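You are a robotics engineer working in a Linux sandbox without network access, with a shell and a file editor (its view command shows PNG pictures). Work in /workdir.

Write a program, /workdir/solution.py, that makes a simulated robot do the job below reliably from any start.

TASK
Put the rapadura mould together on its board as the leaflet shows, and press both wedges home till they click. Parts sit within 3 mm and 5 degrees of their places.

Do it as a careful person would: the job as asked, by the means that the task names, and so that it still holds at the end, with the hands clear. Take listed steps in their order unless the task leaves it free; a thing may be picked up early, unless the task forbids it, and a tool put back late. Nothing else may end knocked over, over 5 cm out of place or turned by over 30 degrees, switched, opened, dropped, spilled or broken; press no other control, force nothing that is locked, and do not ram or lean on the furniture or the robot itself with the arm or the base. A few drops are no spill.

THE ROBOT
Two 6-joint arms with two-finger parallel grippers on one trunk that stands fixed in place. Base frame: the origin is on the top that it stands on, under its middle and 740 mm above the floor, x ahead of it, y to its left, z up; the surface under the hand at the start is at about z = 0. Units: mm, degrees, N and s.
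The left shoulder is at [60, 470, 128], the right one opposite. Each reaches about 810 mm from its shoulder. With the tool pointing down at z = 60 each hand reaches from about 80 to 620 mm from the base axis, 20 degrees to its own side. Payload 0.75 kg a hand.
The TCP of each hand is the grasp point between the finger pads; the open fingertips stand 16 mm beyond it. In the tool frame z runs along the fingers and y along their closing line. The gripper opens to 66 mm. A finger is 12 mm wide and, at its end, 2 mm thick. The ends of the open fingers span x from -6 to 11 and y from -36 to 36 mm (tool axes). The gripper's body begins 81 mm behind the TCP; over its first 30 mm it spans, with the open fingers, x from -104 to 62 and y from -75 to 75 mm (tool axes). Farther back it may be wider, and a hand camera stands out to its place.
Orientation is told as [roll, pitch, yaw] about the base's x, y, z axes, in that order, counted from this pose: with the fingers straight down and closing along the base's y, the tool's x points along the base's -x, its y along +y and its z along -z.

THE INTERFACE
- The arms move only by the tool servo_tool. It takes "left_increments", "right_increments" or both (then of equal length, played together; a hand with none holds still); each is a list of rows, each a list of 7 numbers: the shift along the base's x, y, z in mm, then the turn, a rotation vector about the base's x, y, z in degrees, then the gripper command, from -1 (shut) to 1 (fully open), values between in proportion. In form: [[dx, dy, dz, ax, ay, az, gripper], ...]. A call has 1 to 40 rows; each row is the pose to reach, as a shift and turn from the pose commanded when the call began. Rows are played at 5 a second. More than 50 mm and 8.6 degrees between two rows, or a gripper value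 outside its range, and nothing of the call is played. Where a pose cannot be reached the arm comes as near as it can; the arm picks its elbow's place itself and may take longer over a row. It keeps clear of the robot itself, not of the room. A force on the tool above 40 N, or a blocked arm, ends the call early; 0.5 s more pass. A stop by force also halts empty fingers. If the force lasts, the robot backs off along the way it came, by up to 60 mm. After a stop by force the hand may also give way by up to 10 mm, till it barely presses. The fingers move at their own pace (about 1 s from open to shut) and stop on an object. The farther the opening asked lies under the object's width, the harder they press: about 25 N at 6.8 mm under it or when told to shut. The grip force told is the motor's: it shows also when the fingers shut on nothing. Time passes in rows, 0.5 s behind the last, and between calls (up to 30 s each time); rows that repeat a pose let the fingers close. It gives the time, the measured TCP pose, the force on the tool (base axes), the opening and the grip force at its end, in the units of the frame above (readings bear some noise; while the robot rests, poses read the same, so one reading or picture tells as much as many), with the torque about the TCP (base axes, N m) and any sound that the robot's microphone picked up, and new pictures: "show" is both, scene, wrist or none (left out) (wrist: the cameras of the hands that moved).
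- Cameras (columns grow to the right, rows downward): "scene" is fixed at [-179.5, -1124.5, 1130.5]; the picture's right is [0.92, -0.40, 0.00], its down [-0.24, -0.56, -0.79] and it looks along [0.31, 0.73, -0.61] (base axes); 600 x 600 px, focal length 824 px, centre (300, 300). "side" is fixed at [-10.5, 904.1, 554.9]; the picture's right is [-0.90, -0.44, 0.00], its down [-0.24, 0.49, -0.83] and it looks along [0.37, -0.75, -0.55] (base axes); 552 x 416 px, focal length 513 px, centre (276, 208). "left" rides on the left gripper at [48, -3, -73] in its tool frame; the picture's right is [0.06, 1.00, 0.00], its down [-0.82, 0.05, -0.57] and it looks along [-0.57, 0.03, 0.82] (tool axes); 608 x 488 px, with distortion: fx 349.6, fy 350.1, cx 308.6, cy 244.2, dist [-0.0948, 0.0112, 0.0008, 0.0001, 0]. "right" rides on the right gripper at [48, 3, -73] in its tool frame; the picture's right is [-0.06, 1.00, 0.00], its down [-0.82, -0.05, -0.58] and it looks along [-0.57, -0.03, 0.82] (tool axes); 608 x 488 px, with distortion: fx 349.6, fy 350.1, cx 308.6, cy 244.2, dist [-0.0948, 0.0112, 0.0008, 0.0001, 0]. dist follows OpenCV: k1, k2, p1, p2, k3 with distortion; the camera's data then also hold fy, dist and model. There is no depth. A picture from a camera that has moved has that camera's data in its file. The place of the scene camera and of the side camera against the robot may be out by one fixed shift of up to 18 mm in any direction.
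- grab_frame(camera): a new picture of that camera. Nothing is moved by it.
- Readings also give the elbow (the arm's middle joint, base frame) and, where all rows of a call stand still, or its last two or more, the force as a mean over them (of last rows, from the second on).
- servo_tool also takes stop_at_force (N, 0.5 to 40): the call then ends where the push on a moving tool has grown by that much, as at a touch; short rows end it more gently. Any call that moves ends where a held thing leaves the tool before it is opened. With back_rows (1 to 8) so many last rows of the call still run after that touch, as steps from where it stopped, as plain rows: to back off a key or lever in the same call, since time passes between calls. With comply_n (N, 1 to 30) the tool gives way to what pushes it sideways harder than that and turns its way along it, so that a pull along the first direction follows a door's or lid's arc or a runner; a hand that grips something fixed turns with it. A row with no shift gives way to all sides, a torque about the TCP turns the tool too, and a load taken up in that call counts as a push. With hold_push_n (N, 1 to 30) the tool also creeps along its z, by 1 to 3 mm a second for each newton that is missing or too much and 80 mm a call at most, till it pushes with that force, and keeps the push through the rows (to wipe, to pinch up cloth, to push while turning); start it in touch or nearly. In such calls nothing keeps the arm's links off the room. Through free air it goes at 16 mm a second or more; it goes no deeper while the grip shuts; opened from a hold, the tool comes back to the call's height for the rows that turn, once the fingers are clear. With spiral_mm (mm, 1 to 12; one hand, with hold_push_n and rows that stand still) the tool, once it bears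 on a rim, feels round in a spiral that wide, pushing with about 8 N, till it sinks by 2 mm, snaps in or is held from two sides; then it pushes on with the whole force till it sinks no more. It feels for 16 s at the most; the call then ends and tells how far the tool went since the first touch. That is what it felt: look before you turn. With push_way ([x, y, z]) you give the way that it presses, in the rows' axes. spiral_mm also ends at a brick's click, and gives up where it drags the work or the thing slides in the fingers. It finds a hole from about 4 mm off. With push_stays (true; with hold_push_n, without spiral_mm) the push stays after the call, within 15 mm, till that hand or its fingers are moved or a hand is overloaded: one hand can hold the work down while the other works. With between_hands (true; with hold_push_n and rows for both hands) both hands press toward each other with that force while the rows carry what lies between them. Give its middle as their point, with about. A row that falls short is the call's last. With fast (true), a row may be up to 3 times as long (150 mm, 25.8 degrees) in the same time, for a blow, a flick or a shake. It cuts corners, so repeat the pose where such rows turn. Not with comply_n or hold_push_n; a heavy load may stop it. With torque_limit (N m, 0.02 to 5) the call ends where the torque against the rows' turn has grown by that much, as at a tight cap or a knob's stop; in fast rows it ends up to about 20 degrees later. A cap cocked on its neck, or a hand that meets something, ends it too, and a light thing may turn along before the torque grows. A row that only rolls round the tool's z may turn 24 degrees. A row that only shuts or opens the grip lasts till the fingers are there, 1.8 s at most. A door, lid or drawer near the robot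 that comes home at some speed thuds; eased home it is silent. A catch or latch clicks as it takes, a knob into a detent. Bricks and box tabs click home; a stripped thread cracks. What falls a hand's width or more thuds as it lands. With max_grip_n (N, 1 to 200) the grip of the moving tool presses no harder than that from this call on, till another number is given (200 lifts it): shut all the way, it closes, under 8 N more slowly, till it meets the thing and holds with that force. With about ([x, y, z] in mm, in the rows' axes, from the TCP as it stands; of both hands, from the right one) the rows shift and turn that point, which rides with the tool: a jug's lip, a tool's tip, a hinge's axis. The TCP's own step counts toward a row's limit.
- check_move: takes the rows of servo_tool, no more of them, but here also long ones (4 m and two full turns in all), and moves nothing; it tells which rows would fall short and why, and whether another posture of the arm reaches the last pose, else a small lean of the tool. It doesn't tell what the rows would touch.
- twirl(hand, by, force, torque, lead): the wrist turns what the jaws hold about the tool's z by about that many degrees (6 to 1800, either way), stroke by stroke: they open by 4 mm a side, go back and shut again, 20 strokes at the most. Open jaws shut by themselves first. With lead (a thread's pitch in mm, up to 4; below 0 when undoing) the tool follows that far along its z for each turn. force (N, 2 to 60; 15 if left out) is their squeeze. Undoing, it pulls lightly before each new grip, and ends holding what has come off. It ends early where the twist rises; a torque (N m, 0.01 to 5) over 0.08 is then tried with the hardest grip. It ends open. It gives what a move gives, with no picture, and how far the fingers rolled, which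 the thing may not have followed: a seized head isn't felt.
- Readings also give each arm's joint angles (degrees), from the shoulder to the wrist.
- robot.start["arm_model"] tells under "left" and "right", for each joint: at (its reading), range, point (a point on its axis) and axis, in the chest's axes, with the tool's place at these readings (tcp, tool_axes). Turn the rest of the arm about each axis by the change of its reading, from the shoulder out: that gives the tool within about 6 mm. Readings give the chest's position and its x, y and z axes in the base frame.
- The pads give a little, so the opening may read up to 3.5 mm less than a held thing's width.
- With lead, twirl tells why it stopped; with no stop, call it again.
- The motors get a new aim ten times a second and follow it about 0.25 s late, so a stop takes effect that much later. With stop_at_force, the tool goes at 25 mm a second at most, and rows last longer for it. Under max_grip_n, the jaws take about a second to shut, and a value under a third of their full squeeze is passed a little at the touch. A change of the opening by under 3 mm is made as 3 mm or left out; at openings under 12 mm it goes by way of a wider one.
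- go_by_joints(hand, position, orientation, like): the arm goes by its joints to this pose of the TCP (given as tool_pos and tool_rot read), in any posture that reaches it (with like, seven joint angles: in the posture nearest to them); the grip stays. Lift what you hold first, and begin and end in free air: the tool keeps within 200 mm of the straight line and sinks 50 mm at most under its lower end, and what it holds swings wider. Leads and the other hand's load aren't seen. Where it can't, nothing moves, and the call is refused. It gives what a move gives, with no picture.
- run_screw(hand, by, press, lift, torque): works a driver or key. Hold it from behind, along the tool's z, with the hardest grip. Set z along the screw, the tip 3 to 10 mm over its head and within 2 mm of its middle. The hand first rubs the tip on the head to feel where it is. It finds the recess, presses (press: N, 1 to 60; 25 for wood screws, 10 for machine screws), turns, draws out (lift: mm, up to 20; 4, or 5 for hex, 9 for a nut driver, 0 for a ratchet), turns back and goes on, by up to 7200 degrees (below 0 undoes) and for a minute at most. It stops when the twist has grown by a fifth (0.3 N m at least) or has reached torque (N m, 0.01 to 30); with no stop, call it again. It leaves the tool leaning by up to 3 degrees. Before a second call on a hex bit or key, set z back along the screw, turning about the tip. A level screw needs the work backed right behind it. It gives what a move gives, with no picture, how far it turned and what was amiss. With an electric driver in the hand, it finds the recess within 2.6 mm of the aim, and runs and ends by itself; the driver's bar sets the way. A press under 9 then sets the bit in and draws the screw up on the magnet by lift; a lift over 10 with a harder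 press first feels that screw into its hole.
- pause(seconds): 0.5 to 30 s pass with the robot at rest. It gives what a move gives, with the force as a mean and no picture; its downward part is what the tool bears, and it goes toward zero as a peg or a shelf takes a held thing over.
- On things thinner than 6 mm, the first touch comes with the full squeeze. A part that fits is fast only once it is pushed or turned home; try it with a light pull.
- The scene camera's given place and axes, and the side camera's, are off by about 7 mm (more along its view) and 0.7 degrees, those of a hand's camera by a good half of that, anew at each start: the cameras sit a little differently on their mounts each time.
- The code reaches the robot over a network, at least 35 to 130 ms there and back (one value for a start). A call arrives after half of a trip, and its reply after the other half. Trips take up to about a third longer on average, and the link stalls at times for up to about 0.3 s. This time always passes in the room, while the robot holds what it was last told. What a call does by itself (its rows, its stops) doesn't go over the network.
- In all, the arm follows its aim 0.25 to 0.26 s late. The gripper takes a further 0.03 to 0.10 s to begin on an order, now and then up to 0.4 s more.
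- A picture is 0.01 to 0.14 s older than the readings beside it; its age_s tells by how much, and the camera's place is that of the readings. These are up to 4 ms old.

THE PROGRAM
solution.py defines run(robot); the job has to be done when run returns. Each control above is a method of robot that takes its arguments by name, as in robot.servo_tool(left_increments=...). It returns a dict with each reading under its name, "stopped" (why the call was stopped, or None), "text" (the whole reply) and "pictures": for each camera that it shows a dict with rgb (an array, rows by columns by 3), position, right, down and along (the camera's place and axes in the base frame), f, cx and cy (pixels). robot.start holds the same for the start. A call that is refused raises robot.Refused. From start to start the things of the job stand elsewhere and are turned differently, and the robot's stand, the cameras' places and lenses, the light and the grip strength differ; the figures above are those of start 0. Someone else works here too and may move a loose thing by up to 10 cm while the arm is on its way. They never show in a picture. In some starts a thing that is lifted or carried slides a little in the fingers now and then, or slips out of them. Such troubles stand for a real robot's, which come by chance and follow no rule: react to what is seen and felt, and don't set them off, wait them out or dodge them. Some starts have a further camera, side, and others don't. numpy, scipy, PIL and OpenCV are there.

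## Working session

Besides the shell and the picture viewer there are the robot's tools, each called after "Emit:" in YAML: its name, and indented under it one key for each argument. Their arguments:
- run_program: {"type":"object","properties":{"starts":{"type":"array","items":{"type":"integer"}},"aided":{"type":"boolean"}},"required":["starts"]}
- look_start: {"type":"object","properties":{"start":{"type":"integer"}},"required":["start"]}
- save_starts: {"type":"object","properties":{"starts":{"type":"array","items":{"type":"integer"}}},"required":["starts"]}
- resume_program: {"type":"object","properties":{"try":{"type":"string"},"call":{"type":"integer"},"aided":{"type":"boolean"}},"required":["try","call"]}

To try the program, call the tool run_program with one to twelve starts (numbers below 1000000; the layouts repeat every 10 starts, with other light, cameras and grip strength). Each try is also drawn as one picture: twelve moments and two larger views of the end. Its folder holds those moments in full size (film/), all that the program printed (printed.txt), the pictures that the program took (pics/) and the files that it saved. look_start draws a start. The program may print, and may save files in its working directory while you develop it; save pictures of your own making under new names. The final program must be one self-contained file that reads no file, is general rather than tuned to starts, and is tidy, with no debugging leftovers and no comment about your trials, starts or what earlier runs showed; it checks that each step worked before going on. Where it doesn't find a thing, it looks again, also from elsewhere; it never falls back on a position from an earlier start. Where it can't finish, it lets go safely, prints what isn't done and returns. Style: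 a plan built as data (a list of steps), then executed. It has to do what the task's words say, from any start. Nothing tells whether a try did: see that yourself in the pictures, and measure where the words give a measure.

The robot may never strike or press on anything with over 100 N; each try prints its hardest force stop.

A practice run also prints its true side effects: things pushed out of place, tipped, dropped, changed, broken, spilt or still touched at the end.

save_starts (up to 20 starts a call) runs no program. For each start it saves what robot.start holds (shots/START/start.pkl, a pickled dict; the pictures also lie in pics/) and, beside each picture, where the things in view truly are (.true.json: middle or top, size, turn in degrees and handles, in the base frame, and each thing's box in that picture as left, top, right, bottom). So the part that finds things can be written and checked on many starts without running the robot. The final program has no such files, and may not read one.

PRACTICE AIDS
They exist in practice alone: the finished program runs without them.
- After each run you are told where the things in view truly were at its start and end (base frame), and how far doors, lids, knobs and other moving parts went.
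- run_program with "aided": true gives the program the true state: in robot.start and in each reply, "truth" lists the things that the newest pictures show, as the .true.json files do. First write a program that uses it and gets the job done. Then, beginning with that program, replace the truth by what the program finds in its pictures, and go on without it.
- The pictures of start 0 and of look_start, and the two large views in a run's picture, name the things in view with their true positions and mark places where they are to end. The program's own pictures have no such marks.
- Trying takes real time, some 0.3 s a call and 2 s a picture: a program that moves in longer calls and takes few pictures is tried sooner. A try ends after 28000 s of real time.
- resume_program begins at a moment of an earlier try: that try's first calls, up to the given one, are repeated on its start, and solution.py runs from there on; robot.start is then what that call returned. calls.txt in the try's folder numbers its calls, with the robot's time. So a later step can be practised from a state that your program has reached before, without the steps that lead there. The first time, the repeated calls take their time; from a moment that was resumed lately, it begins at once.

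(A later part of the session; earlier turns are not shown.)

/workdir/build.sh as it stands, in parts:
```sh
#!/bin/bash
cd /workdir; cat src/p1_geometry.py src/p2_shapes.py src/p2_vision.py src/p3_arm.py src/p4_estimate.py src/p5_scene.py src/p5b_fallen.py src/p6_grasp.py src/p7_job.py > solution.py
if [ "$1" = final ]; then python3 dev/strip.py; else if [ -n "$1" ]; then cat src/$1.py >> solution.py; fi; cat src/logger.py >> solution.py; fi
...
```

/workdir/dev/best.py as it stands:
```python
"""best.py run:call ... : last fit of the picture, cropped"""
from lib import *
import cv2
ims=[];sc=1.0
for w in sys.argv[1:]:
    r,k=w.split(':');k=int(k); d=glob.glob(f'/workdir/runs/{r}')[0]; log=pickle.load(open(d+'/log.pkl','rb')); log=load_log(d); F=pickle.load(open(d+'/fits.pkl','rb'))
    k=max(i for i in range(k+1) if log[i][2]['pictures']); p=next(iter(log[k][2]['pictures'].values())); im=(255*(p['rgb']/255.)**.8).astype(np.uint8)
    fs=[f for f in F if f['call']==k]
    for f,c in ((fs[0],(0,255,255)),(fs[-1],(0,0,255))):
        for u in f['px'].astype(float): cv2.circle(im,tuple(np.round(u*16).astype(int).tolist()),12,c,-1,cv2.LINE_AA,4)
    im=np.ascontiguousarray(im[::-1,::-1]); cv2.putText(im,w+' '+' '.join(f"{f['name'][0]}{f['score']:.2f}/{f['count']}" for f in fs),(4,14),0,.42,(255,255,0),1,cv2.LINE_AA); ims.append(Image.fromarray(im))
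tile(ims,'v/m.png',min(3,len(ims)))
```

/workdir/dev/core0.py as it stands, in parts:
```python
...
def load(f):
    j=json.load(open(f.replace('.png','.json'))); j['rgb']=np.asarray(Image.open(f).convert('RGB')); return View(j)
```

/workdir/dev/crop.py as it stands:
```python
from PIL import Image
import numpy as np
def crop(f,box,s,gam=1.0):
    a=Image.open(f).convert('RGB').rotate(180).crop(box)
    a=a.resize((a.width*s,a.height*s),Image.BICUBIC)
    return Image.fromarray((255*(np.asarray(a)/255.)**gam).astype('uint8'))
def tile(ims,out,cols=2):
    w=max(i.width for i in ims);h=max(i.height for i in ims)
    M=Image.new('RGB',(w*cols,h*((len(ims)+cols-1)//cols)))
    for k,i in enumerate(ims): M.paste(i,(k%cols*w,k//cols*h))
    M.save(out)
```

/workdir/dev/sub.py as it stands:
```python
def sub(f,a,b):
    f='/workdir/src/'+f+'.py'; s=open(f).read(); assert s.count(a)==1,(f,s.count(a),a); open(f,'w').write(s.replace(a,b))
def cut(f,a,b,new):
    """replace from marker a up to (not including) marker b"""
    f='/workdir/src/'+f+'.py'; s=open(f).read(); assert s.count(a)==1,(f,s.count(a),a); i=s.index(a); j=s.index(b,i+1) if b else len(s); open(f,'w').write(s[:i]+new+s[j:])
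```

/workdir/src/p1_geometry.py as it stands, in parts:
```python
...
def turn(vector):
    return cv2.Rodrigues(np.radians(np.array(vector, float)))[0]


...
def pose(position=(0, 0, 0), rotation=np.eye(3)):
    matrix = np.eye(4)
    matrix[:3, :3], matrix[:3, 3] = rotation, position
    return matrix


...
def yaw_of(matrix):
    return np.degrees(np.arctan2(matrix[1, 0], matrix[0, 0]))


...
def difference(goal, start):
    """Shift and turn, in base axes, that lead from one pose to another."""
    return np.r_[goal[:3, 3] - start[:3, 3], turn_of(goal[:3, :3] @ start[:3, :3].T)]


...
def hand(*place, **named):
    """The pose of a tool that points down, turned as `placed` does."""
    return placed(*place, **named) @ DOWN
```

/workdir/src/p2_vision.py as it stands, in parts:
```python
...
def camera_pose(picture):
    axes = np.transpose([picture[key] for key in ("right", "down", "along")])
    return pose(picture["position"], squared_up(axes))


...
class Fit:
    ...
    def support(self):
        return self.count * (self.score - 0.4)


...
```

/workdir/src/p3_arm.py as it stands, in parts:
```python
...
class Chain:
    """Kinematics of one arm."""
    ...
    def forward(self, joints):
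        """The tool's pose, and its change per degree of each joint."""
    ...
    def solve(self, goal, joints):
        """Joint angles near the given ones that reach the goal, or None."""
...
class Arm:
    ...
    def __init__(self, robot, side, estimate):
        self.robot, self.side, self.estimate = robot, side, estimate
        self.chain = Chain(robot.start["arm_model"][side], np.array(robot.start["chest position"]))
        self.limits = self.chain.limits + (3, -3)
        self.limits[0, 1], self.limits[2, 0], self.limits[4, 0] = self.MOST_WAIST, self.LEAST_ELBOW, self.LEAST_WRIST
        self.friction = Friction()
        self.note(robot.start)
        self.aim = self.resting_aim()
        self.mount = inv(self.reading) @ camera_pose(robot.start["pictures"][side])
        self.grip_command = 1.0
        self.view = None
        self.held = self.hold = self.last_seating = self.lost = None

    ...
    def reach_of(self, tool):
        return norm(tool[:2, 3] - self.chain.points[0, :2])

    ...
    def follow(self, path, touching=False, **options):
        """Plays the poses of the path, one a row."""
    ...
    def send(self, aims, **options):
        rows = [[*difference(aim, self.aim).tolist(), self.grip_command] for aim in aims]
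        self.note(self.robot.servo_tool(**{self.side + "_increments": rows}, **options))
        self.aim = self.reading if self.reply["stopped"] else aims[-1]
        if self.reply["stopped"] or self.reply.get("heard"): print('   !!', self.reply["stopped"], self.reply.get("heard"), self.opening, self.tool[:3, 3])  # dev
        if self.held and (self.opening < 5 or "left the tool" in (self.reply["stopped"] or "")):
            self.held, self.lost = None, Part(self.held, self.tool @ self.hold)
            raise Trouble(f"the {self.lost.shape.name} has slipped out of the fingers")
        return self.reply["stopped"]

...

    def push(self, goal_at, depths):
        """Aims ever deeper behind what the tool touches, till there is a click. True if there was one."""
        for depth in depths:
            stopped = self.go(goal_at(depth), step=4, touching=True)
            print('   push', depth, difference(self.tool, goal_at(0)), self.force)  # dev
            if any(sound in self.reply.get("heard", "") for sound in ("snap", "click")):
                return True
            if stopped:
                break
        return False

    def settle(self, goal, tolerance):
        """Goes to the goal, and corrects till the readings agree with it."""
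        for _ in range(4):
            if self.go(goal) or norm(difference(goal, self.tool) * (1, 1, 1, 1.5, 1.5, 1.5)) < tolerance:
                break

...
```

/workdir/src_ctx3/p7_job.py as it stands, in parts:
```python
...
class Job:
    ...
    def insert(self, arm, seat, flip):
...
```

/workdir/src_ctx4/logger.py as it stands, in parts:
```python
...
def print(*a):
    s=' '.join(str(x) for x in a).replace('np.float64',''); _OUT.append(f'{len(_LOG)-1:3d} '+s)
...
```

```bash
cd /workdir; grep -h "found wedge" runs/019_start*/out.txt; grep -n "found wedge" runs/019_start69/out.txt; grep -A8 "def drive_in" src_ctx4/p7_job.py; cd dev; python3 - <<'E'
from lib import *
F=pickle.load(open('/workdir/runs/019_start69/fits.pkl','rb')); log=pickle.load(open('/workdir/runs/019_start69/log.pkl','rb'))
sys.path.insert(0,'/workdir'); import solution as S
for k in (12,13,14,15,372,406,440):
    for f in F:
        if f['call']==k and f['name']=='wedge':
            p=next(iter(log[k][2]['pictures'].values())); T=S.camera_pose(p)@f['place']; print(k,round(f['score'],2),f['count'],T[:3,3],round(S.yaw_of(T)),f['change'])
E
```

```text
 14   found wedge [((492.0), (-92.0), (37.0), -87), ((496.0), (-146.0), (37.0), -86)]
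 14   found wedge [((525.0), (-151.0), (37.0), -91), ((526.0), (-97.0), (37.0), -92)]
 14   found wedge [((507.0), (-94.0), (37.0), -99), ((516.0), (-41.0), (37.0), -98)]
 16   found wedge [((507.0), (-94.0), (37.0), -99), ((517.0), (-42.0), (37.0), -100)]
 15   found wedge [((472.0), (-10.0), (37.0), -107), ((456.0), (-61.0), (37.0), -107)]
 15   found wedge [((461.0), (-149.0), (37.0), -93), ((464.0), (-95.0), (37.0), -93)]
 14   found wedge [((554.0), (-99.0), (37.0), -125), ((524.0), (-144.0), (37.0), -125)]
 14   found wedge [((469.0), (-98.0), (37.0), -109), ((484.0), (-46.0), (37.0), -108)]
 14   found wedge [((527.0), (-151.0), (37.0), -91), ((527.0), (-97.0), (37.0), -92)]
 15   found wedge [((561.0), (-117.0), (37.0), -84), ((552.0), (-63.0), (37.0), -84)]
 14   found wedge [((496.0), (-146.0), (37.0), -86), ((493.0), (-93.0), (37.0), -87)]
 14   found wedge [((503.0), (-141.0), (37.0), -60), ((527.0), (-187.0), (37.0), -62)]
3: 15   found wedge [((561.0), (-117.0), (37.0), -84), ((552.0), (-63.0), (37.0), -84)]
    def drive_in(self):
        """Lowers a wedge along its ramp and presses it. True if it clicks."""
        self.line_up(2.5)
        self.arm.go(self.tool_at(20, 1.5), self.tool_at(5, 0.5), step=4, touching=True)
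        return self.arm.push(lambda depth: self.tool_at(-depth), WEDGE_DEPTHS)


# ---------------------------------------------------------------- the job

15 0.47 46 [ 584.   -131.22    7.51] 95 [-2.28  0.49  0.32 -0.21  0.26  3.52]
15 0.23 45 [ 590.93 -129.51    7.73] 130 [-2.22  3.04  0.2  -0.07 -0.2  -6.35]
15 0.46 36 [ 597.58 -122.25    8.29] -173 [-3.4   3.78  0.74  0.01 -0.35  4.99]
15 0.28 47 [ 593.97 -111.19    6.85] -137 [-2.39  1.85  0.17  0.05 -0.66 -4.14]
15 0.8 44 [ 581.84 -109.36    6.  ] -82 [ 0.32 -2.02  0.19  0.25  0.27  5.96]
15 0.23 48 [ 577.98 -115.44    6.34] -46 [ 3.11 -1.66  0.44 -0.04  0.27 -2.49]
15 0.39 38 [ 576.29 -116.95    6.18] 8 [ 2.2   2.25  0.3  -0.05  0.08  5.63]
15 0.34 45 [ 576.96 -121.93    6.09] 47 [ 2.91  3.23 -0.12 -0.13  0.05 -0.17]
15 0.8 44 [ 581.84 -109.36    6.  ] -82 [ 0.32 -2.02  0.19  0.25  0.27  5.96]
15 0.51 48 [575.43 -76.64   4.05] 99 [-0.62 -3.19  0.51 -0.13 -0.24  7.73]
15 0.18 47 [578.11 -73.29   3.34] 136 [ 0.64  0.98 -0.17 -0.05 -0.15 -1.26]
15 0.24 44 [580.43 -62.74   2.89] -178 [ 1.43 -3.17 -0.17  0.11  0.22  0.57]
15 0.18 45 [581.07 -57.52   3.18] -138 [-2.54  0.74  0.37  0.   -0.11 -4.54]
15 0.77 41 [572.11 -55.28   2.8 ] -82 [-0.86  0.5   0.69  0.09  0.59  6.46]
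15 0.24 47 [564.85 -60.25   1.93] -46 [ 0.72 -0.56  0.01  0.03  0.13 -2.53]
15 0.26 46 [559.39 -64.45   1.34] 7 [-2.58  2.17 -0.47 -0.19 -0.41  4.7 ]
15 0.17 46 [563.95 -70.29   2.38] 42 [ 1.51  3.05 -0.05  0.11 -0.15 -5.19]
15 0.77 41 [572.11 -55.28   2.8 ] -82 [-0.86  0.5   0.69  0.09  0.59  6.46]
15 0.44 41 [ 554.44 -131.83    4.87] 98 [-1.88  3.54 -0.45 -0.17 -0.33  5.88]
15 0.25 46 [ 563.45 -126.68    5.31] 137 [ 1.04  0.97 -0.3  -0.03 -0.09  0.55]
15 0.48 37 [ 567.69 -123.98    6.13] -171 [-0.01  4.5   0.4   0.05  0.12  7.33]
15 0.25 46 [ 563.12 -112.93    4.42] -139 [ 1.19 -0.73 -0.38  0.11  0.07 -5.36]
15 0.42 40 [ 553.35 -112.9     3.61] -86 [ 2.88 -4.08 -0.56 -0.11  0.28  2.31]
15 0.26 49 [ 550.03 -114.66    3.98] -45 [ 0.91 -1.4  -0.08 -0.07 -0.05 -1.65]
15 0.52 48 [ 546.77 -127.93    4.97] 10 [-1.06 -7.76  0.35 -0.3  -0.18  8.58]
15 0.37 47 [ 550.86 -133.86    5.38] 51 [-4.83 -4.73  0.16  0.29 -0.62  3.98]
15 0.52 48 [ 546.77 -127.93    4.97] 10 [-1.06 -7.76  0.35 -0.3  -0.18  8.58]
372 0.57 45 [ 568.87 -113.79   -9.77] -80 [ 2.24 -1.34  1.99  0.27 -0.77  1.43]
372 0.57 45 [ 568.87 -113.79   -9.77] -80 [ 2.24 -1.34  1.99  0.27 -0.77  1.43]
372 0.2 40 [ 563.26 -114.58  -11.77] -37 [-0.66  0.58  0.37  0.02 -0.07 -0.28]
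372 0.58 45 [ 558.3  -128.4   -19.74] 9 [-4.62 -4.39 -8.04 -0.58  0.78  0.85]
372 0.22 39 [ 562.55 -130.42   -8.93] 54 [-2.59  1.6   2.28 -0.06 -0.41  0.4 ]
372 0.86 40 [ 565.76 -134.9    -8.5 ] 100 [-2.7   7.52  2.19  0.01 -0.09  1.19]
372 0.25 39 [ 577.93 -130.38  -13.04] 146 [-0.31  3.4  -2.95  0.32 -0.24  2.47]
372 0.56 44 [ 579.21 -124.83  -17.68] -170 [ 3.32  4.07 -7.33  0.59 -0.75  1.02]
372 0.27 44 [ 574.92 -113.72   -9.87] -126 [ 1.81 -1.65  1.44  0.01 -0.16  0.19]
372 0.86 40 [ 565.76 -134.9    -8.5 ] 100 [-2.7   7.52  2.19  0.01 -0.09  1.19]
406 0.79 40 [551.69 -55.98 -15.96] -80 [ 2.44 -1.    2.01  0.43  0.57  1.1 ]
406 0.79 40 [551.69 -55.98 -15.96] -80 [ 2.44 -1.    2.01  0.43  0.57  1.1 ]
406 0.11 40 [544.97 -58.81 -18.35] -36 [-0.01 -1.57 -0.13  0.13  0.08  0.08]
406 0.48 49 [546.1  -64.19 -17.58] 10 [ 2.12  0.44  0.25 -0.09  0.46  0.67]
406 0.15 46 [550.32 -70.97 -16.89] 55 [ 1.74 -1.55  0.29  0.09  0.34  1.23]
406 0.79 40 [555.32 -76.67 -14.78] 100 [-3.46  0.6   1.75 -0.43 -0.81  1.06]
406 0.17 46 [562.25 -71.26 -16.78] 142 [-1.34  1.47 -0.35 -0.07 -0.66 -1.98]
406 0.47 47 [566.77 -60.51 -16.68] -170 [-3.13 -0.84  0.1  -0.02 -0.7   0.86]
406 0.14 41 [560.19 -56.38 -17.57] -124 [ 0.64  0.9  -0.14 -0.19  0.14  2.13]
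406 0.79 40 [555.32 -76.67 -14.78] 100 [-3.46  0.6   1.75 -0.43 -0.81  1.06]
440 0.69 72 [ 560.79 -120.38   -7.11] 100 [ 0.38 -0.44  0.15 -0.48 -1.37  0.05]
440 0.69 72 [ 560.79 -120.38   -7.11] 100 [ 0.38 -0.44  0.15 -0.48 -1.37  0.05]
440 0.25 84 [ 565.54 -115.04   -7.22] 146 [ 2.08 -0.61  0.02  0.58 -1.1   1.14]
440 0.34 67 [ 570.87 -106.11   -7.28] -171 [-2.84 -2.69  0.14  0.25 -1.97 -1.18]
440 0.18 80 [ 561.83 -103.66   -8.96] -124 [ 2.19 -1.76 -0.68 -0.37 -0.39  1.12]
440 0.89 68 [ 556.33 -100.82   -7.81] -80 [-0.41 -0.54  1.07 -0.34  0.96  0.33]
440 0.25 81 [ 552.84 -104.25   -8.82] -37 [ 1.26  2.17  0.11  0.34 -0.84 -2.11]
440 0.38 68 [ 544.64 -110.72   -8.9 ] 11 [-3.84  2.77  0.24 -0.35 -1.2   0.55]
440 0.3 84 [ 553.88 -116.45   -7.59] 58 [ 2.77  0.81  0.46 -0.79 -0.68  3.  ]
440 0.89 68 [ 556.33 -100.82   -7.81] -80 [-0.41 -0.54  1.07 -0.34  0.96  0.33]
```

```bash
cd /workdir; sed -n '/cross slat 2/,/cross slat 3/p' runs/019_start38/out.txt | cut -c1-150 | head -30; echo; sed -n '/long slat 2/,/long slat 3/p' runs/019_start43/out.txt | cut -c1-150 | head -60; echo;  sed -n '/long slat 1/,/long slat 2/p' runs/019_start66/out.txt | cut -c1-150 | head -60
```

```text
145 lay cross slat 2 into its notches
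145   chose [ 268.9 -140.2   18. ] [ 32.4   0.   34.2  23.5  -0.  178.5] 5.7
149    take 45 [ 21.1 -55.5   1.2  -0.2  -0.   -0.1]
149 lay cross slat 2 into its notches: TROUBLE the left arm cannot reach [ 268. -138.   72.]
149 recover
160      in seat 0.95 165 [-0.  -0.7  0.1 -1.2 -0.2 -0. ]
162      in seat 0.23 135 [ 0.6 -0.1 -0.1 -2.5 -0.2 -0. ]
164      in seat 0.19 137 [-0.1  0.1  0.4 -2.5 -0.2 -0.1]
166      in seat 0.21 124 [-0.5  0.2  0.  -1.5 -0.1  0.1]
168      in seat 0.27 116 [ 0.   0.3 -1.3  1.   0.1 -0. ]
168 lay cross slat 2 into its notches
168   chose [ 289.7 -196.4   18. ] [ 34.6  -0.   34.1  43.5  -0.  174.7] 9.6
175    take 45 [-20.7  56.2   1.1   0.1   0.   -0.4]
180    take 32 [-1.2  1.8 -1.6  0.3  0.2 -0. ]
186    gripped 11.0 [3.1 1.1 1.6]
190       still 0.6 slid 0.84 [ 0.2  0.2  4.   0.1  1.1 -0.2]
192       watch 0.83 152 [ 0.7 -0.1 -1.8 -0.4 -0.3 -0.1]
198       watch 0.86 150 [ 0.5  0.2 -1.  -0.3  0.1 -0.2]
198    line up 2.31 [ 1.4  0.2 42.1 -0.  -0.1 -0.1]
201       watch 0.87 152 [ 0.7  0.2 -1.1 -0.3  0.  -0.1]
201    line up 1.4 [ 0.8  0.5 43.3 -0.  -0.3 -0.1]
203    hover 0 [ 0.5  0.2 22.5 -0.1  0.2 -0.2] [-1.8  4.5 -1. ]
206       watch 0.89 102 [ 0.8 -0.1 -1.4 -0.2 -0.3  0.2]
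206    peck  0 [ 0.4 -0.4 10.   0.2 -0.2 -0.2] [-1.3 -1.   2.4] 10.3
207    down 0.0 [ 1.   0.6 -1.5  0.2 -0.1 -0.2] [-1.9 -0.8  6.6]
214      in seat 0.94 168 [ 0.1 -0.4  0.3 -0.6  0.1 -0.1]
214 lay cross slat 3 into its notches

 57 stand long slat 2 in its groove
 57   chose [440.8 536.6  20.5] [ 3.   0.  36.2  0.   0.   0. ] 0.8
 63    take 45 [-5.1  1.3  0.2  0.6 -0.1 -0. ]
 65    take 32 [ 0.3  0.1  0.   0.  -0.1  0.2]
 68    gripped 11.5 [-0.7  0.4 -0.6]
 77    line up 1.25 [ 0.4  0.9 12.9 -0.1 -0.1 -0.1]
 79    hover 0 [ 0.4 -0.4 10.7 -0.1  0.1 -0.1] [ 1.2 -1.  -0.8]
 81    peck  0 [ 3.2  1.   4.   0.  -0.5  0.2] [-0.9 -1.7  3.7] 5.1
 85    hover 1 [ 1.6  0.4 10.9  0.   0.  -0.1] [ 1.2 -1.5 -1.8]
 87    peck  1 [ 3.8  0.2  2.4 -0.2 -0.9  0.1] [-1.4 -1.  11.5] 4.8
 91    hover -1 [ 0.7  1.1 12.4  0.1 -0.2 -0.2] [ 1.6 -3.1 -0.6]
 93    peck  -1 [ 2.   2.1  4.8  0.5 -0.1 -0.2] [ 3.2 -2.5 15.8] 5.1
 97    hover 2 [ 2.1  0.2 11.5 -0.   0.1 -0.1] [ 1.2 -0.6 -3.1]
 99    peck  2 [ 5.8  0.3  2.5 -0.4 -0.9  0.1] [-1.1 -1.   6.7] 4.8
100    hover -2 [-2.   0.2  9.9 -0.4  0.3 -0.1] [ 2.  -3.9 -4.3]
102    peck  -2 [ 0.2  3.2  4.8  0.6  0.  -0.1] [ 1.3 -2.1 14.6] 5.0
106    hover 3 [ 5.5  1.  12.2  0.2 -0.1 -0.1] [-0.9  1.1 -1.1]
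108    peck  3 [ 7.   2.5  4.8  0.4 -0.1 -0.1] [ 1.4 -3.5 14. ] 5.0
112    hover -3 [-1.6  1.4 12.   0.2 -0.2 -0.1] [ 3.  -2.7  0. ]
114    peck  -3 [-0.9  0.3  2.  -0.2  0.8 -0.3] [0.1 0.9 8.4] 3.9
114 stand long slat 2 in its groove: TROUBLE the long slat does not go into its seat
114 recover
131      in seat 0.84 325 [-0.5  0.2  0.3  0.2 -0.  -0. ]
133      in seat 0.21 329 [ 0.3  0.1  0.4 -0.8  0.2  0.2]
135      in seat 0.29 169 [ 0.3 -0.9 -5.7  1.8 -0.1 -0.1]
137      in seat 0.29 207 [-0.  -0.9 -6.   3.4 -1.2  0.1]
139      in seat 0.26 288 [2.4 0.3 1.3 3.1 0.1 0.5]
139 stand long slat 2 in its groove
139   chose [329.9 419.7  20.5] [ 3.   0.  36.2  0.   0.   0. ] 0.7
143    take 45 [ 1.   0.7  0.9  0.1 -0.6 -0.7]
146    gripped 11.5 [-0.8 -0.  -0.2]
155    line up 2.5 [-1.5 -0.8 12.1 -0.6  0.3  0.2]
159    line up 0.24 [-0.  -0.1 12.   0.1 -0.  -0. ]
160    hover 0 [ 0.4  0.2 10.1  0.1 -0.  -0. ] [ 0.6 -2.   1.3]
162    peck  0 [ 0.5  0.3 -0.3  0.  -0.1 -0.1] [ 2.1 -2.2  8. ] -0.1
168      in seat 0.84 326 [-0.5 -0.   0.2  0.2  0.1  0. ]
168 stand long slat 3 in its groove

 18 stand long slat 1 in its groove
 21   found long slat [((351.0), (523.0), (21.0), 168), ((367.0), (444.0), (21.0), 0), ((347.0), (377.0), (21.0), 3)]
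 21   chose [351.2 523.   20.5] [ -3.    0.   36.2   0.   -0.  180. ] 0.7
 26    take 45 [-1.3 -0.8  2.8  0.   0.1  0.4]
 30    gripped 11.4 [ 0.6 -0.3 -0.2]
 34       still 0.27 slid 0.3 [ 0.  -0.2 -5.1  0.5  1.5  0.1]
 34       still 0.27 slid 0.36 [ 6.2 -0.3 -1.   0.3 -9.5 -0.3]
 39       still 0.29 slid 0.53 [  1.9   0.1 -10.9  -0.3  -3.8   0.2]
 39       still 0.29 slid 0.4 [-5.8  0.  -5.6  0.3 12.9  0.4]
 39    line up 1.23 [-0.6 -0.8 17.  -0.4  0.5  0. ]
 43    hover 0 [-0.8 -1.1 16.  -0.5  0.5  0. ] [-5.1  5.5 17.1]
 45       still 0.28 slid 0.5 [ 3.4 -0.1 -4.5 -0.5 -4.5  0.4]
 45       still 0.28 slid 0.5 [ 3.5 -0.  -4.4 -0.5 -4.6  0.4]
 45    peck  0 [-2.7 -1.4 10.7 -1.1  1.1 -0.1] [-4.4  3.8 26.1] 13.6
 49    hover 1 [-0.6 -0.2 10.6 -0.2  0.2  0. ] [ 0.5 -2.9 15.5]
 51       still 0.32 slid 0.57 [ 1.7 -0.1 -6.6 -0.2 -1.   0.1]
 51    peck  1 [ 0.  -1.2 -0.3 -0.8 -0.1  0.2] [-5.8  3.9 21.8] 0.1
 57      in seat 0.76 422 [-1.6  0.3  3.   0.7  1.   0. ]
 57 stand long slat 1 in its groove: TROUBLE the long slat is not home in its seat
 57 recover
 65 stand long slat 1 in its groove
 65   chose [380.7 153.2  48.4] [ 3.   0.  36.2  0.   0.   0. ] 0.3
 71      confirm 0.79 225 [-1.   0.  -0.2 -0.8  0.   0.1]
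 71    take 45 [-0.5  0.2 -0.4 -0.2  0.7  0. ]
 75    gripped 11.4 [ 0.5 -0.1 -1. ]
 79       still 0.23 slid 0.27 [-0.6  0.1 -4.9 -0.5  0.9  0. ]
 79       still 0.23 slid 0.35 [-4.1  0.2 -2.6 -0.4  7.9 -0.2]
 84       still 0.32 slid 0.45 [-4.6  0.4 -0.2  0.2  8.  -0.1]
 84       still 0.32 slid 0.45 [-4.6  0.4 -0.1  0.1  8.1 -0.2]
 84    line up 2.96 [ 1.9  0.6 15.4  0.3 -0.5 -0.1]
 89       still 0.32 slid 0.51 [ -0.6  -0.2 -11.2   0.2   2.9   0.3]
 89       still 0.32 slid 0.44 [-4.6  0.3 -0.1  0.1  8.  -0.1]
 89    line up 2.64 [ 1.7  0.6 15.4  0.3 -0.4 -0.1]
 94       still 0.31 slid 0.78 [ -1.   -0.1 -14.5  -0.1   0.6   0.1]
 94    line up 0.96 [0.6 0.3 0.6 0.2 0.2 0. ]
 98    hover 0 [-1.1 -0.2  6.  -0.3  0.5 -0.1] [ 1.8 -2.4 -2.5]
100    peck  0 [-0.5 -0.3  0.1 -0.3 -0.   0. ] [ 0.3 -1.5 18.4] 0.3
106      in seat 0.74 348 [-0.4 -0.1  0.6  0.4  0.   0. ]
106 stand long slat 2 in its groove
```

```bash
cd /workdir/dev; cat > jl.py <<'E'
"""jl.py run side from to: joint commands and readings"""
from lib import *
sys.path.insert(0,'/workdir'); import solution as S
np.set_printoptions(precision=2,suppress=True,linewidth=200)
d='/workdir/runs/'+sys.argv[1]; side=sys.argv[2]
log=pickle.load(open(d+'/log.pkl','rb')); st=log[0][2]
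ch=S.Chain(st['arm_model'][side],np.array(st['chest position']))
def rd(o):
    r,p,y=o[side+'_tool_rot']; return S.hand(*o[side+'_tool_pos'],y,p,r)
aim=rd(st); q0=c0=None
for k,(name,kw,o) in enumerate(log[:int(sys.argv[4])+1]):
    if name=='servo_tool' and side+'_increments' in kw:
        r=np.array(kw[side+'_increments'][-1]); aim=S.pose(aim[:3,3]+r[:3],S.turn(r[3:6])@aim[:3,:3])
        if o['stopped']: aim=rd(o)
        if k<int(sys.argv[3]): continue
        q=ch.solve(rd(o),np.array(o[side+'_joint angles'])[S.Chain.JOINTS]); qc=ch.solve(aim,q)
        T=[(t['centre'],t['tilt']) for t in o.get('truth',[]) if sys.argv[5] in t['name'] and np.hypot(t['centre'][0]-rd(o)[0,3],t['centre'][1]-rd(o)[1,3])<35]
        if q0 is not None: print(k,'dcmd',qc-c0,'dq',q-q0,rd(o)[:3,3],T)
        q0,c0=q,qc
E
python3 jl.py 019_start43 left 76 114 long; python3 - <<'E'
from lib import *
F=pickle.load(open('/workdir/runs/019_start38/fits.pkl','rb')); log=pickle.load(open('/workdir/runs/019_start38/log.pkl','rb'))
sys.path.insert(0,'/workdir'); import solution as S
for k in (149,175):
    for f in F:
        if f['call']==k and f['name']=='cross slat':
            p=next(iter(log[k][2]['pictures'].values())); T=S.camera_pose(p)@f['place']; print(k,round(f['score'],2),f['count'],round(f['count']*(f['score']-.4)),T[:3,3],round(S.yaw_of(T)),f['change'])
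E
cd ..; python3 dev/best.py 019_start38:149 019_start38:175 019_start66:39
```

```text
78 dcmd [ 0.13  0.06  0.94 -0.29 -0.95  0.28] dq [ 0.09  0.1   0.29 -0.14 -0.68  0.05] [370.9 143.2  73. ] [([372.0, 149.0, 56.0], 0)]
79 dcmd [-0.1  -1.01  0.03  0.24  0.21 -0.  ] dq [ 0.03  0.   -0.01  0.14  0.44  0.07] [369.4 143.8  73. ] [([370.0, 150.0, 56.0], 0)]
80 dcmd [ 0.03  1.93  0.97 -0.26 -2.13  0.05] dq [ 0.07  0.68  0.31  0.08 -1.34  0.34] [370.4 141.6  66.2] [([371.0, 148.0, 49.0], 0)]
82 dcmd [ 0.25 -2.85 -2.14 -0.17  2.6   0.03] dq [ 0.08 -0.39 -0.99 -0.38  1.59 -0.08] [371.  141.8  74.1] [([372.0, 148.0, 57.0], 1)]
83 dcmd [-0.09  0.02  0.97  0.07 -0.49  0.17] dq [ 0.   -0.15  0.14  0.01 -0.27  0.  ] [371.2 141.5  74.6] [([372.0, 148.0, 58.0], 1)]
84 dcmd [ 0.    1.04 -0.03  0.02  0.01 -0.01] dq [-0.    0.01  0.31 -0.   -0.18 -0.  ] [370.5 142.3  73. ] [([371.0, 148.0, 56.0], 1)]
85 dcmd [-0.    0.01 -0.   -0.    0.25 -0.01] dq [ 0.02  0.   -0.03 -0.01  0.31  0.02] [369.8 142.9  73.1] [([370.0, 149.0, 56.0], 1)]
86 dcmd [ 0.01  1.93  0.98 -0.02 -2.16 -0.17] dq [ 0.08  0.83  0.41  0.23 -1.31  0.1 ] [369.8 140.9  64.6] [([371.0, 147.0, 48.0], 1)]
88 dcmd [ 0.08 -2.87 -2.06 -0.75  2.93  0.44] dq [ 0.14 -0.48 -1.26 -1.    2.36  0.39] [370.8 143.   74.5] [([372.0, 149.0, 58.0], 0)]
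89 dcmd [-0.08  0.01  0.98  0.25 -0.5  -0.33] dq [-0.09 -0.13  0.14  0.31 -0.29 -0.19] [370.8 142.5  74.8] [([372.0, 149.0, 58.0], 0)]
90 dcmd [ 0.14  0.    0.   -0.25  0.    0.16] dq [-0.01 -0.15  0.3   0.   -0.15 -0.2 ] [370.2 143.2  74.5] [([371.0, 150.0, 58.0], 0)]
91 dcmd [-0.01  1.02 -0.03  0.01  0.02  0.18] dq [ 0.02 -0.02  0.03 -0.15 -0.01  0.07] [370.4 143.5  74.5] [([371.0, 150.0, 58.0], 0)]
92 dcmd [ 0.01  1.95  0.97  0.13 -1.91  0.07] dq [-0.01  0.54  0.67  0.08 -1.57 -0.11] [371.1 142.4  67. ] [([372.0, 149.0, 50.0], 0)]
94 dcmd [-0.   -2.79 -2.28  0.5   2.35 -0.2 ] dq [ 0.08 -0.24 -1.08  0.3   1.47  0.35] [370.6 140.6  74.1] [([371.0, 147.0, 58.0], 0)]
95 dcmd [ 0.08  0.01  0.98 -0.12 -0.5  -0.33] dq [-0.03 -0.06  0.2   0.08 -0.35 -0.25] [370.7 140.4  73.6] [([372.0, 147.0, 57.0], 0)]
96 dcmd [-0.03  1.04 -0.03 -0.11  0.23  0.11] dq [-0.01  0.06 -0.02 -0.01  0.38 -0.01] [369.9 141.4  73.2] [([371.0, 148.0, 57.0], 0)]
97 dcmd [-0.   -1.04  0.03 -0.01 -0.22  0.  ] dq [ 0.02 -0.08  0.05 -0.15  0.17 -0.02] [369.6 142.2  73.6] [([370.0, 149.0, 57.0], 0)]
98 dcmd [ 0.02  2.98  0.93  0.24 -1.89  0.28] dq [ 0.08  0.97  0.26  0.46 -1.5   0.22] [370.  138.7  64.7] [([371.0, 145.0, 48.0], 1)]
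100 dcmd [-0.21 -3.24 -0.45 -0.8   2.46 -0.08] dq [-0.25 -0.89 -0.03 -0.85  1.82 -0.15] [369.9 145.8  71.9] [([371.0, 153.0, 56.0], 0)]
101 dcmd [ 0.22  2.98  0.93 -0.02 -2.39  0.31] dq [ 0.02  0.29  0.5  -0.22 -1.72  0.12] [372.3 144.   67.2] [([373.0, 151.0, 50.0], 1)]
103 dcmd [ 0.24 -2.44 -2.91  0.68  2.77 -0.01] dq [ 0.39 -0.03 -1.51  0.61  1.69  0.24] [370.2 138.9  74.7] [([371.0, 145.0, 58.0], 0)]
104 dcmd [-0.23  1.09  0.95 -0.24 -0.49 -0.11] dq [ 0.03 -0.06  0.09 -0.07 -0.39  0.06] [370.8 138.2  74.7] [([372.0, 144.0, 58.0], 1)]
105 dcmd [-0.   -0.06  0.    0.14  0.23 -0.23] dq [-0.    0.06 -0.1  -0.    0.32 -0.11] [370.4 138.7  74.7] [([371.0, 145.0, 58.0], 0)]
106 dcmd [-0.    0.06 -0.01 -0.01 -0.23  0.19] dq [ 0.03  0.02 -0.02 -0.08  0.06  0.06] [370.3 138.8  74.6] [([371.0, 145.0, 58.0], 0)]
107 dcmd [-0.    1.89  0.97  0.1  -1.9   0.1 ] dq [-0.04  0.64  0.52  0.07 -1.51  0.05] [371.6 137.5  67. ] [([372.0, 144.0, 50.0], 0)]
109 dcmd [-0.63 -3.94  0.69  0.28  1.45 -0.93] dq [-0.77 -1.62  1.12  0.24  0.7  -0.86] [370.7 146.2  74.2] [([371.0, 153.0, 57.0], 0)]
110 dcmd [ 0.11  0.   -0.   -0.16 -0.49  0.36] dq [ 0.   -0.05  0.01  0.    0.03  0.  ] [370.6 146.3  74.5] [([371.0, 153.0, 58.0], 0)]
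111 dcmd [-0.    1.07 -0.03  0.01  0.01 -0.01] dq [ 0.01 -0.04  0.1   0.   -0.2   0.01] [370.7 146.1  74.3] [([371.0, 152.0, 57.0], 0)]
112 dcmd [ 0.01 -0.04  0.    0.   -0.    0.  ] dq [ 0.   -0.02  0.05 -0.   -0.03  0.  ] [370.6 146.2  74.2] [([371.0, 153.0, 57.0], 0)]
113 dcmd [-0.    1.94  0.97 -0.01 -1.92  0.05] dq [ 0.12  0.71  0.86  0.15 -1.57 -0.13] [369.6 145.2  64.5] [([370.0, 152.0, 48.0], 1)]
149 0.95 94 51 [ 269.01 -141.57   -0.16] 111 [ 0.27  0.04  2.14 -0.01  0.19 -0.16]
149 0.71 184 57 [ 290.88 -198.36   -0.41] 111 [-0.58  0.24  2.43  0.05  0.22 -0.15]
149 0.64 109 26 [ 285.42 -184.24   -0.35] 111 [-0.44  0.21  2.35  0.05  0.21 -0.17]
149 0.7 120 35 [ 279.15 -167.88   -0.17] 111 [ 2.07  0.12  2.38 -0.    0.2  -0.16]
149 0.89 97 47 [ 275.18 -157.6     0.03] 111 [-1.9   0.11  2.49  0.    0.29 -0.16]
149 0.95 94 51 [ 269.01 -141.57   -0.16] 111 [ 0.27  0.04  2.14 -0.01  0.19 -0.16]
149 0.91 91 47 [ 263.96 -128.46    0.07] 111 [-0.68  0.01  2.24  0.    0.24 -0.16]
149 0.91 88 45 [ 258.58 -114.51    0.14] 111 [-0.73 -0.03  2.18  0.    0.25 -0.15]
149 0.91 83 42 [ 253.25 -100.7     0.27] 111 [-0.92 -0.07  2.17  0.    0.27 -0.14]
149 0.88 81 39 [247.78 -86.53   0.31] 111 [-0.73 -0.11  2.08 -0.    0.26 -0.14]
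149 0.71 184 57 [ 290.88 -198.36   -0.41] 111 [-0.58  0.24  2.43  0.05  0.22 -0.15]
175 0.75 80 28 [ 290.92 -197.42    0.74] 111 [-0.26  0.42  0.44  0.    0.05 -0.12]
175 0.44 90 4 [ 311.7  -252.28   -0.02] 111 [ 1.08  0.72  0.12  0.19 -0.05 -0.16]
175 0.5 99 10 [ 305.35 -235.69    0.19] 111 [ 3.84  0.69  0.19  0.2  -0.12 -0.17]
175 0.64 91 22 [ 299.9  -220.92    0.21] 111 [ 4.58  0.46  0.1  -0.   -0.16 -0.12]
175 0.77 82 30 [ 296.27 -211.44    0.6 ] 111 [-0.27  0.47  0.41 -0.    0.05 -0.13]
175 0.75 80 28 [ 290.92 -197.42    0.74] 111 [-0.26  0.42  0.44  0.    0.05 -0.12]
175 0.79 77 30 [ 284.47 -180.53    0.5 ] 111 [ 2.82  0.35  0.07 -0.01 -0.19 -0.1 ]
175 0.81 75 31 [ 281.08 -171.7     1.14] 111 [-2.72  0.38  0.62  0.01  0.22 -0.11]
175 0.83 74 31 [ 276.1  -158.73    1.2 ] 111 [-3.83  0.36  0.58  0.01  0.26 -0.14]
175 0.93 70 37 [ 269.34 -141.02    1.09] 111 [ 0.14  0.29  0.33  0.    0.01 -0.12]
175 0.93 70 37 [ 269.34 -141.02    1.09] 111 [ 0.14  0.29  0.33  0.    0.01 -0.12]
```

View /workdir/v/m.png

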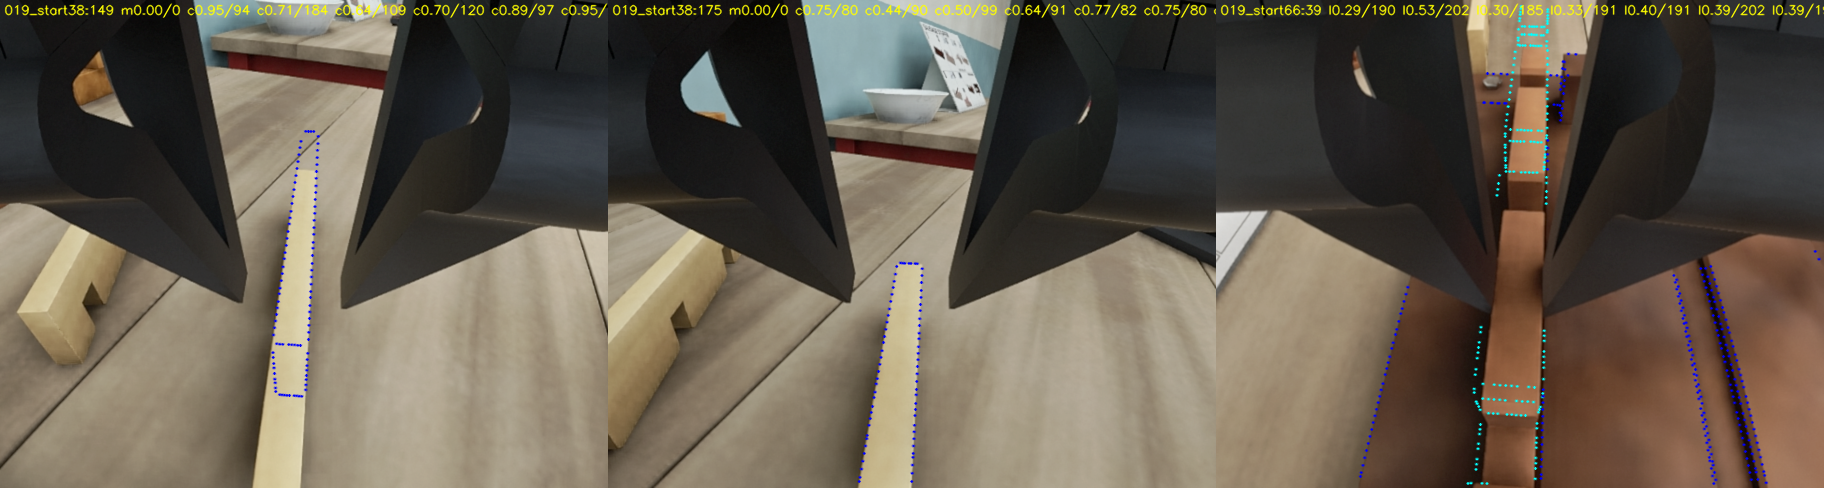

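```bash
cd /workdir; cp -r src src_ctx5; cat dev/sub.py; cat > /tmp/e1.py <<'E'
import sys; sys.path.insert(0,'/workdir/dev')
from sub import *
cut('p3_arm','    def push(self, goal_at, depths):','    def settle(', '''    def dipped(self, tool, depth):
        """Where the pose gets when the shoulder alone lowers it by that depth."""
        lowered = self.joints + (0, np.degrees(depth / self.reach_of(tool)), 0, 0, 0, 0)
        return self.chain.forward(lowered)[0] @ inv(self.chain.forward(self.joints)[0]) @ tool

    def push(self, *depths):
        """Aims ever deeper under the tool, up to a click.

        Only the shoulder is moved: it is the joint that gives way, so the tool doesn't wander when it meets something.
        """
        start = self.tool
        for before, depth in zip((0, *depths), depths):
            path = [self.dipped(start, part) for part in (*np.arange(before + 3, depth, 3), depth, depth)]
            if self.clicked or self.follow(path, touching=True):
                break
            print('   push', depth, difference(self.tool, start), self.force) if len(depths) > 1 else 0  # dev

''')
sub('p3_arm','''        self.grip_command = 1.0
''','''        self.grip_command, self.clicked = 1.0, False
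''')
sub('p3_arm','''        if self.held and (self.opening < 5''','''        self.clicked |= any(sound in self.reply.get("heard", "") for sound in ("snap", "click"))
        if self.held and (self.opening < 5''')
sub('p2_vision','''        return self.count * (self.score - 0.4)
''','''        return np.sqrt(self.count) * (self.score - 0.4)
''')
E
grep -n "support" src/*.py; grep -h "heard\|!!" runs/01[789]*/out.txt | awk '{$1="";print}' | sed 's/[0-9.]* \[.*//' | sort | uniq -c; for d in runs/01[89]*; do grep -c snap $d/out.txt; done | tr '\n' ' '
```

```text
def sub(f,a,b):
    f='/workdir/src/'+f+'.py'; s=open(f).read(); assert s.count(a)==1,(f,s.count(a),a); open(f,'w').write(s.replace(a,b))
def cut(f,a,b,new):
    """replace from marker a up to (not including) marker b"""
    f='/workdir/src/'+f+'.py'; s=open(f).read(); assert s.count(a)==1,(f,s.count(a),a); i=s.index(a); j=s.index(b,i+1) if b else len(s); open(f,'w').write(s[:i]+new+s[j:])
src/p2_vision.py:109:    def support(self):
src/p5_scene.py:200:        best = max(guesses, key=lambda guess: fit_at(guess).support) if len(guesses) > 1 else guesses[0]
src/p5_scene.py:244:            if fit.score > 0.62 and fit.support > shape.size.max() / 3:
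src/p5b_fallen.py:101:                   key=lambda pair: pair[1].support)
src/p5b_fallen.py:104:               key=lambda pair: pair[1].support)
     43  !! None snap 
      3  !! None thud 
      1  !! stopped in row 13 (right hand): the force on the tool passed its limit at 41 N (the readings are from after the stop); the commanded pose is now the measured one None 
      2  !! stopped in row 2 (left hand): the force on the tool changed by as much as was asked; the commanded pose now lies on the row's line, as far along as the tool got None 
      1  !! stopped in row 3 (left hand): the held thing left the tool; the commanded pose is now the measured one None 
      1  !! stopped in row 4 (left hand): the force on the tool changed by as much as was asked; the commanded pose now lies on the row's line, as far along as the tool got None 
      3  !! stopped in row 4 (left hand): the held thing left the tool; the commanded pose is now the measured one None 
      2  !! stopped in row 5 (left hand): the force on the tool changed by as much as was asked; the commanded pose now lies on the row's line, as far along as the tool got None 
      1  !! stopped in row 6 (left hand): the force on the tool passed its limit at 44 N (the readings are from after the stop); the commanded pose is now the measured one None 
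      1  !! stopped in row 6 (left hand): the held thing left the tool; the commanded pose is now the measured one None 
2 2 2 0 2 2 2 2 2 2 0 2 2 2 2 2 2 2 2 2 2 1 2 2 
```

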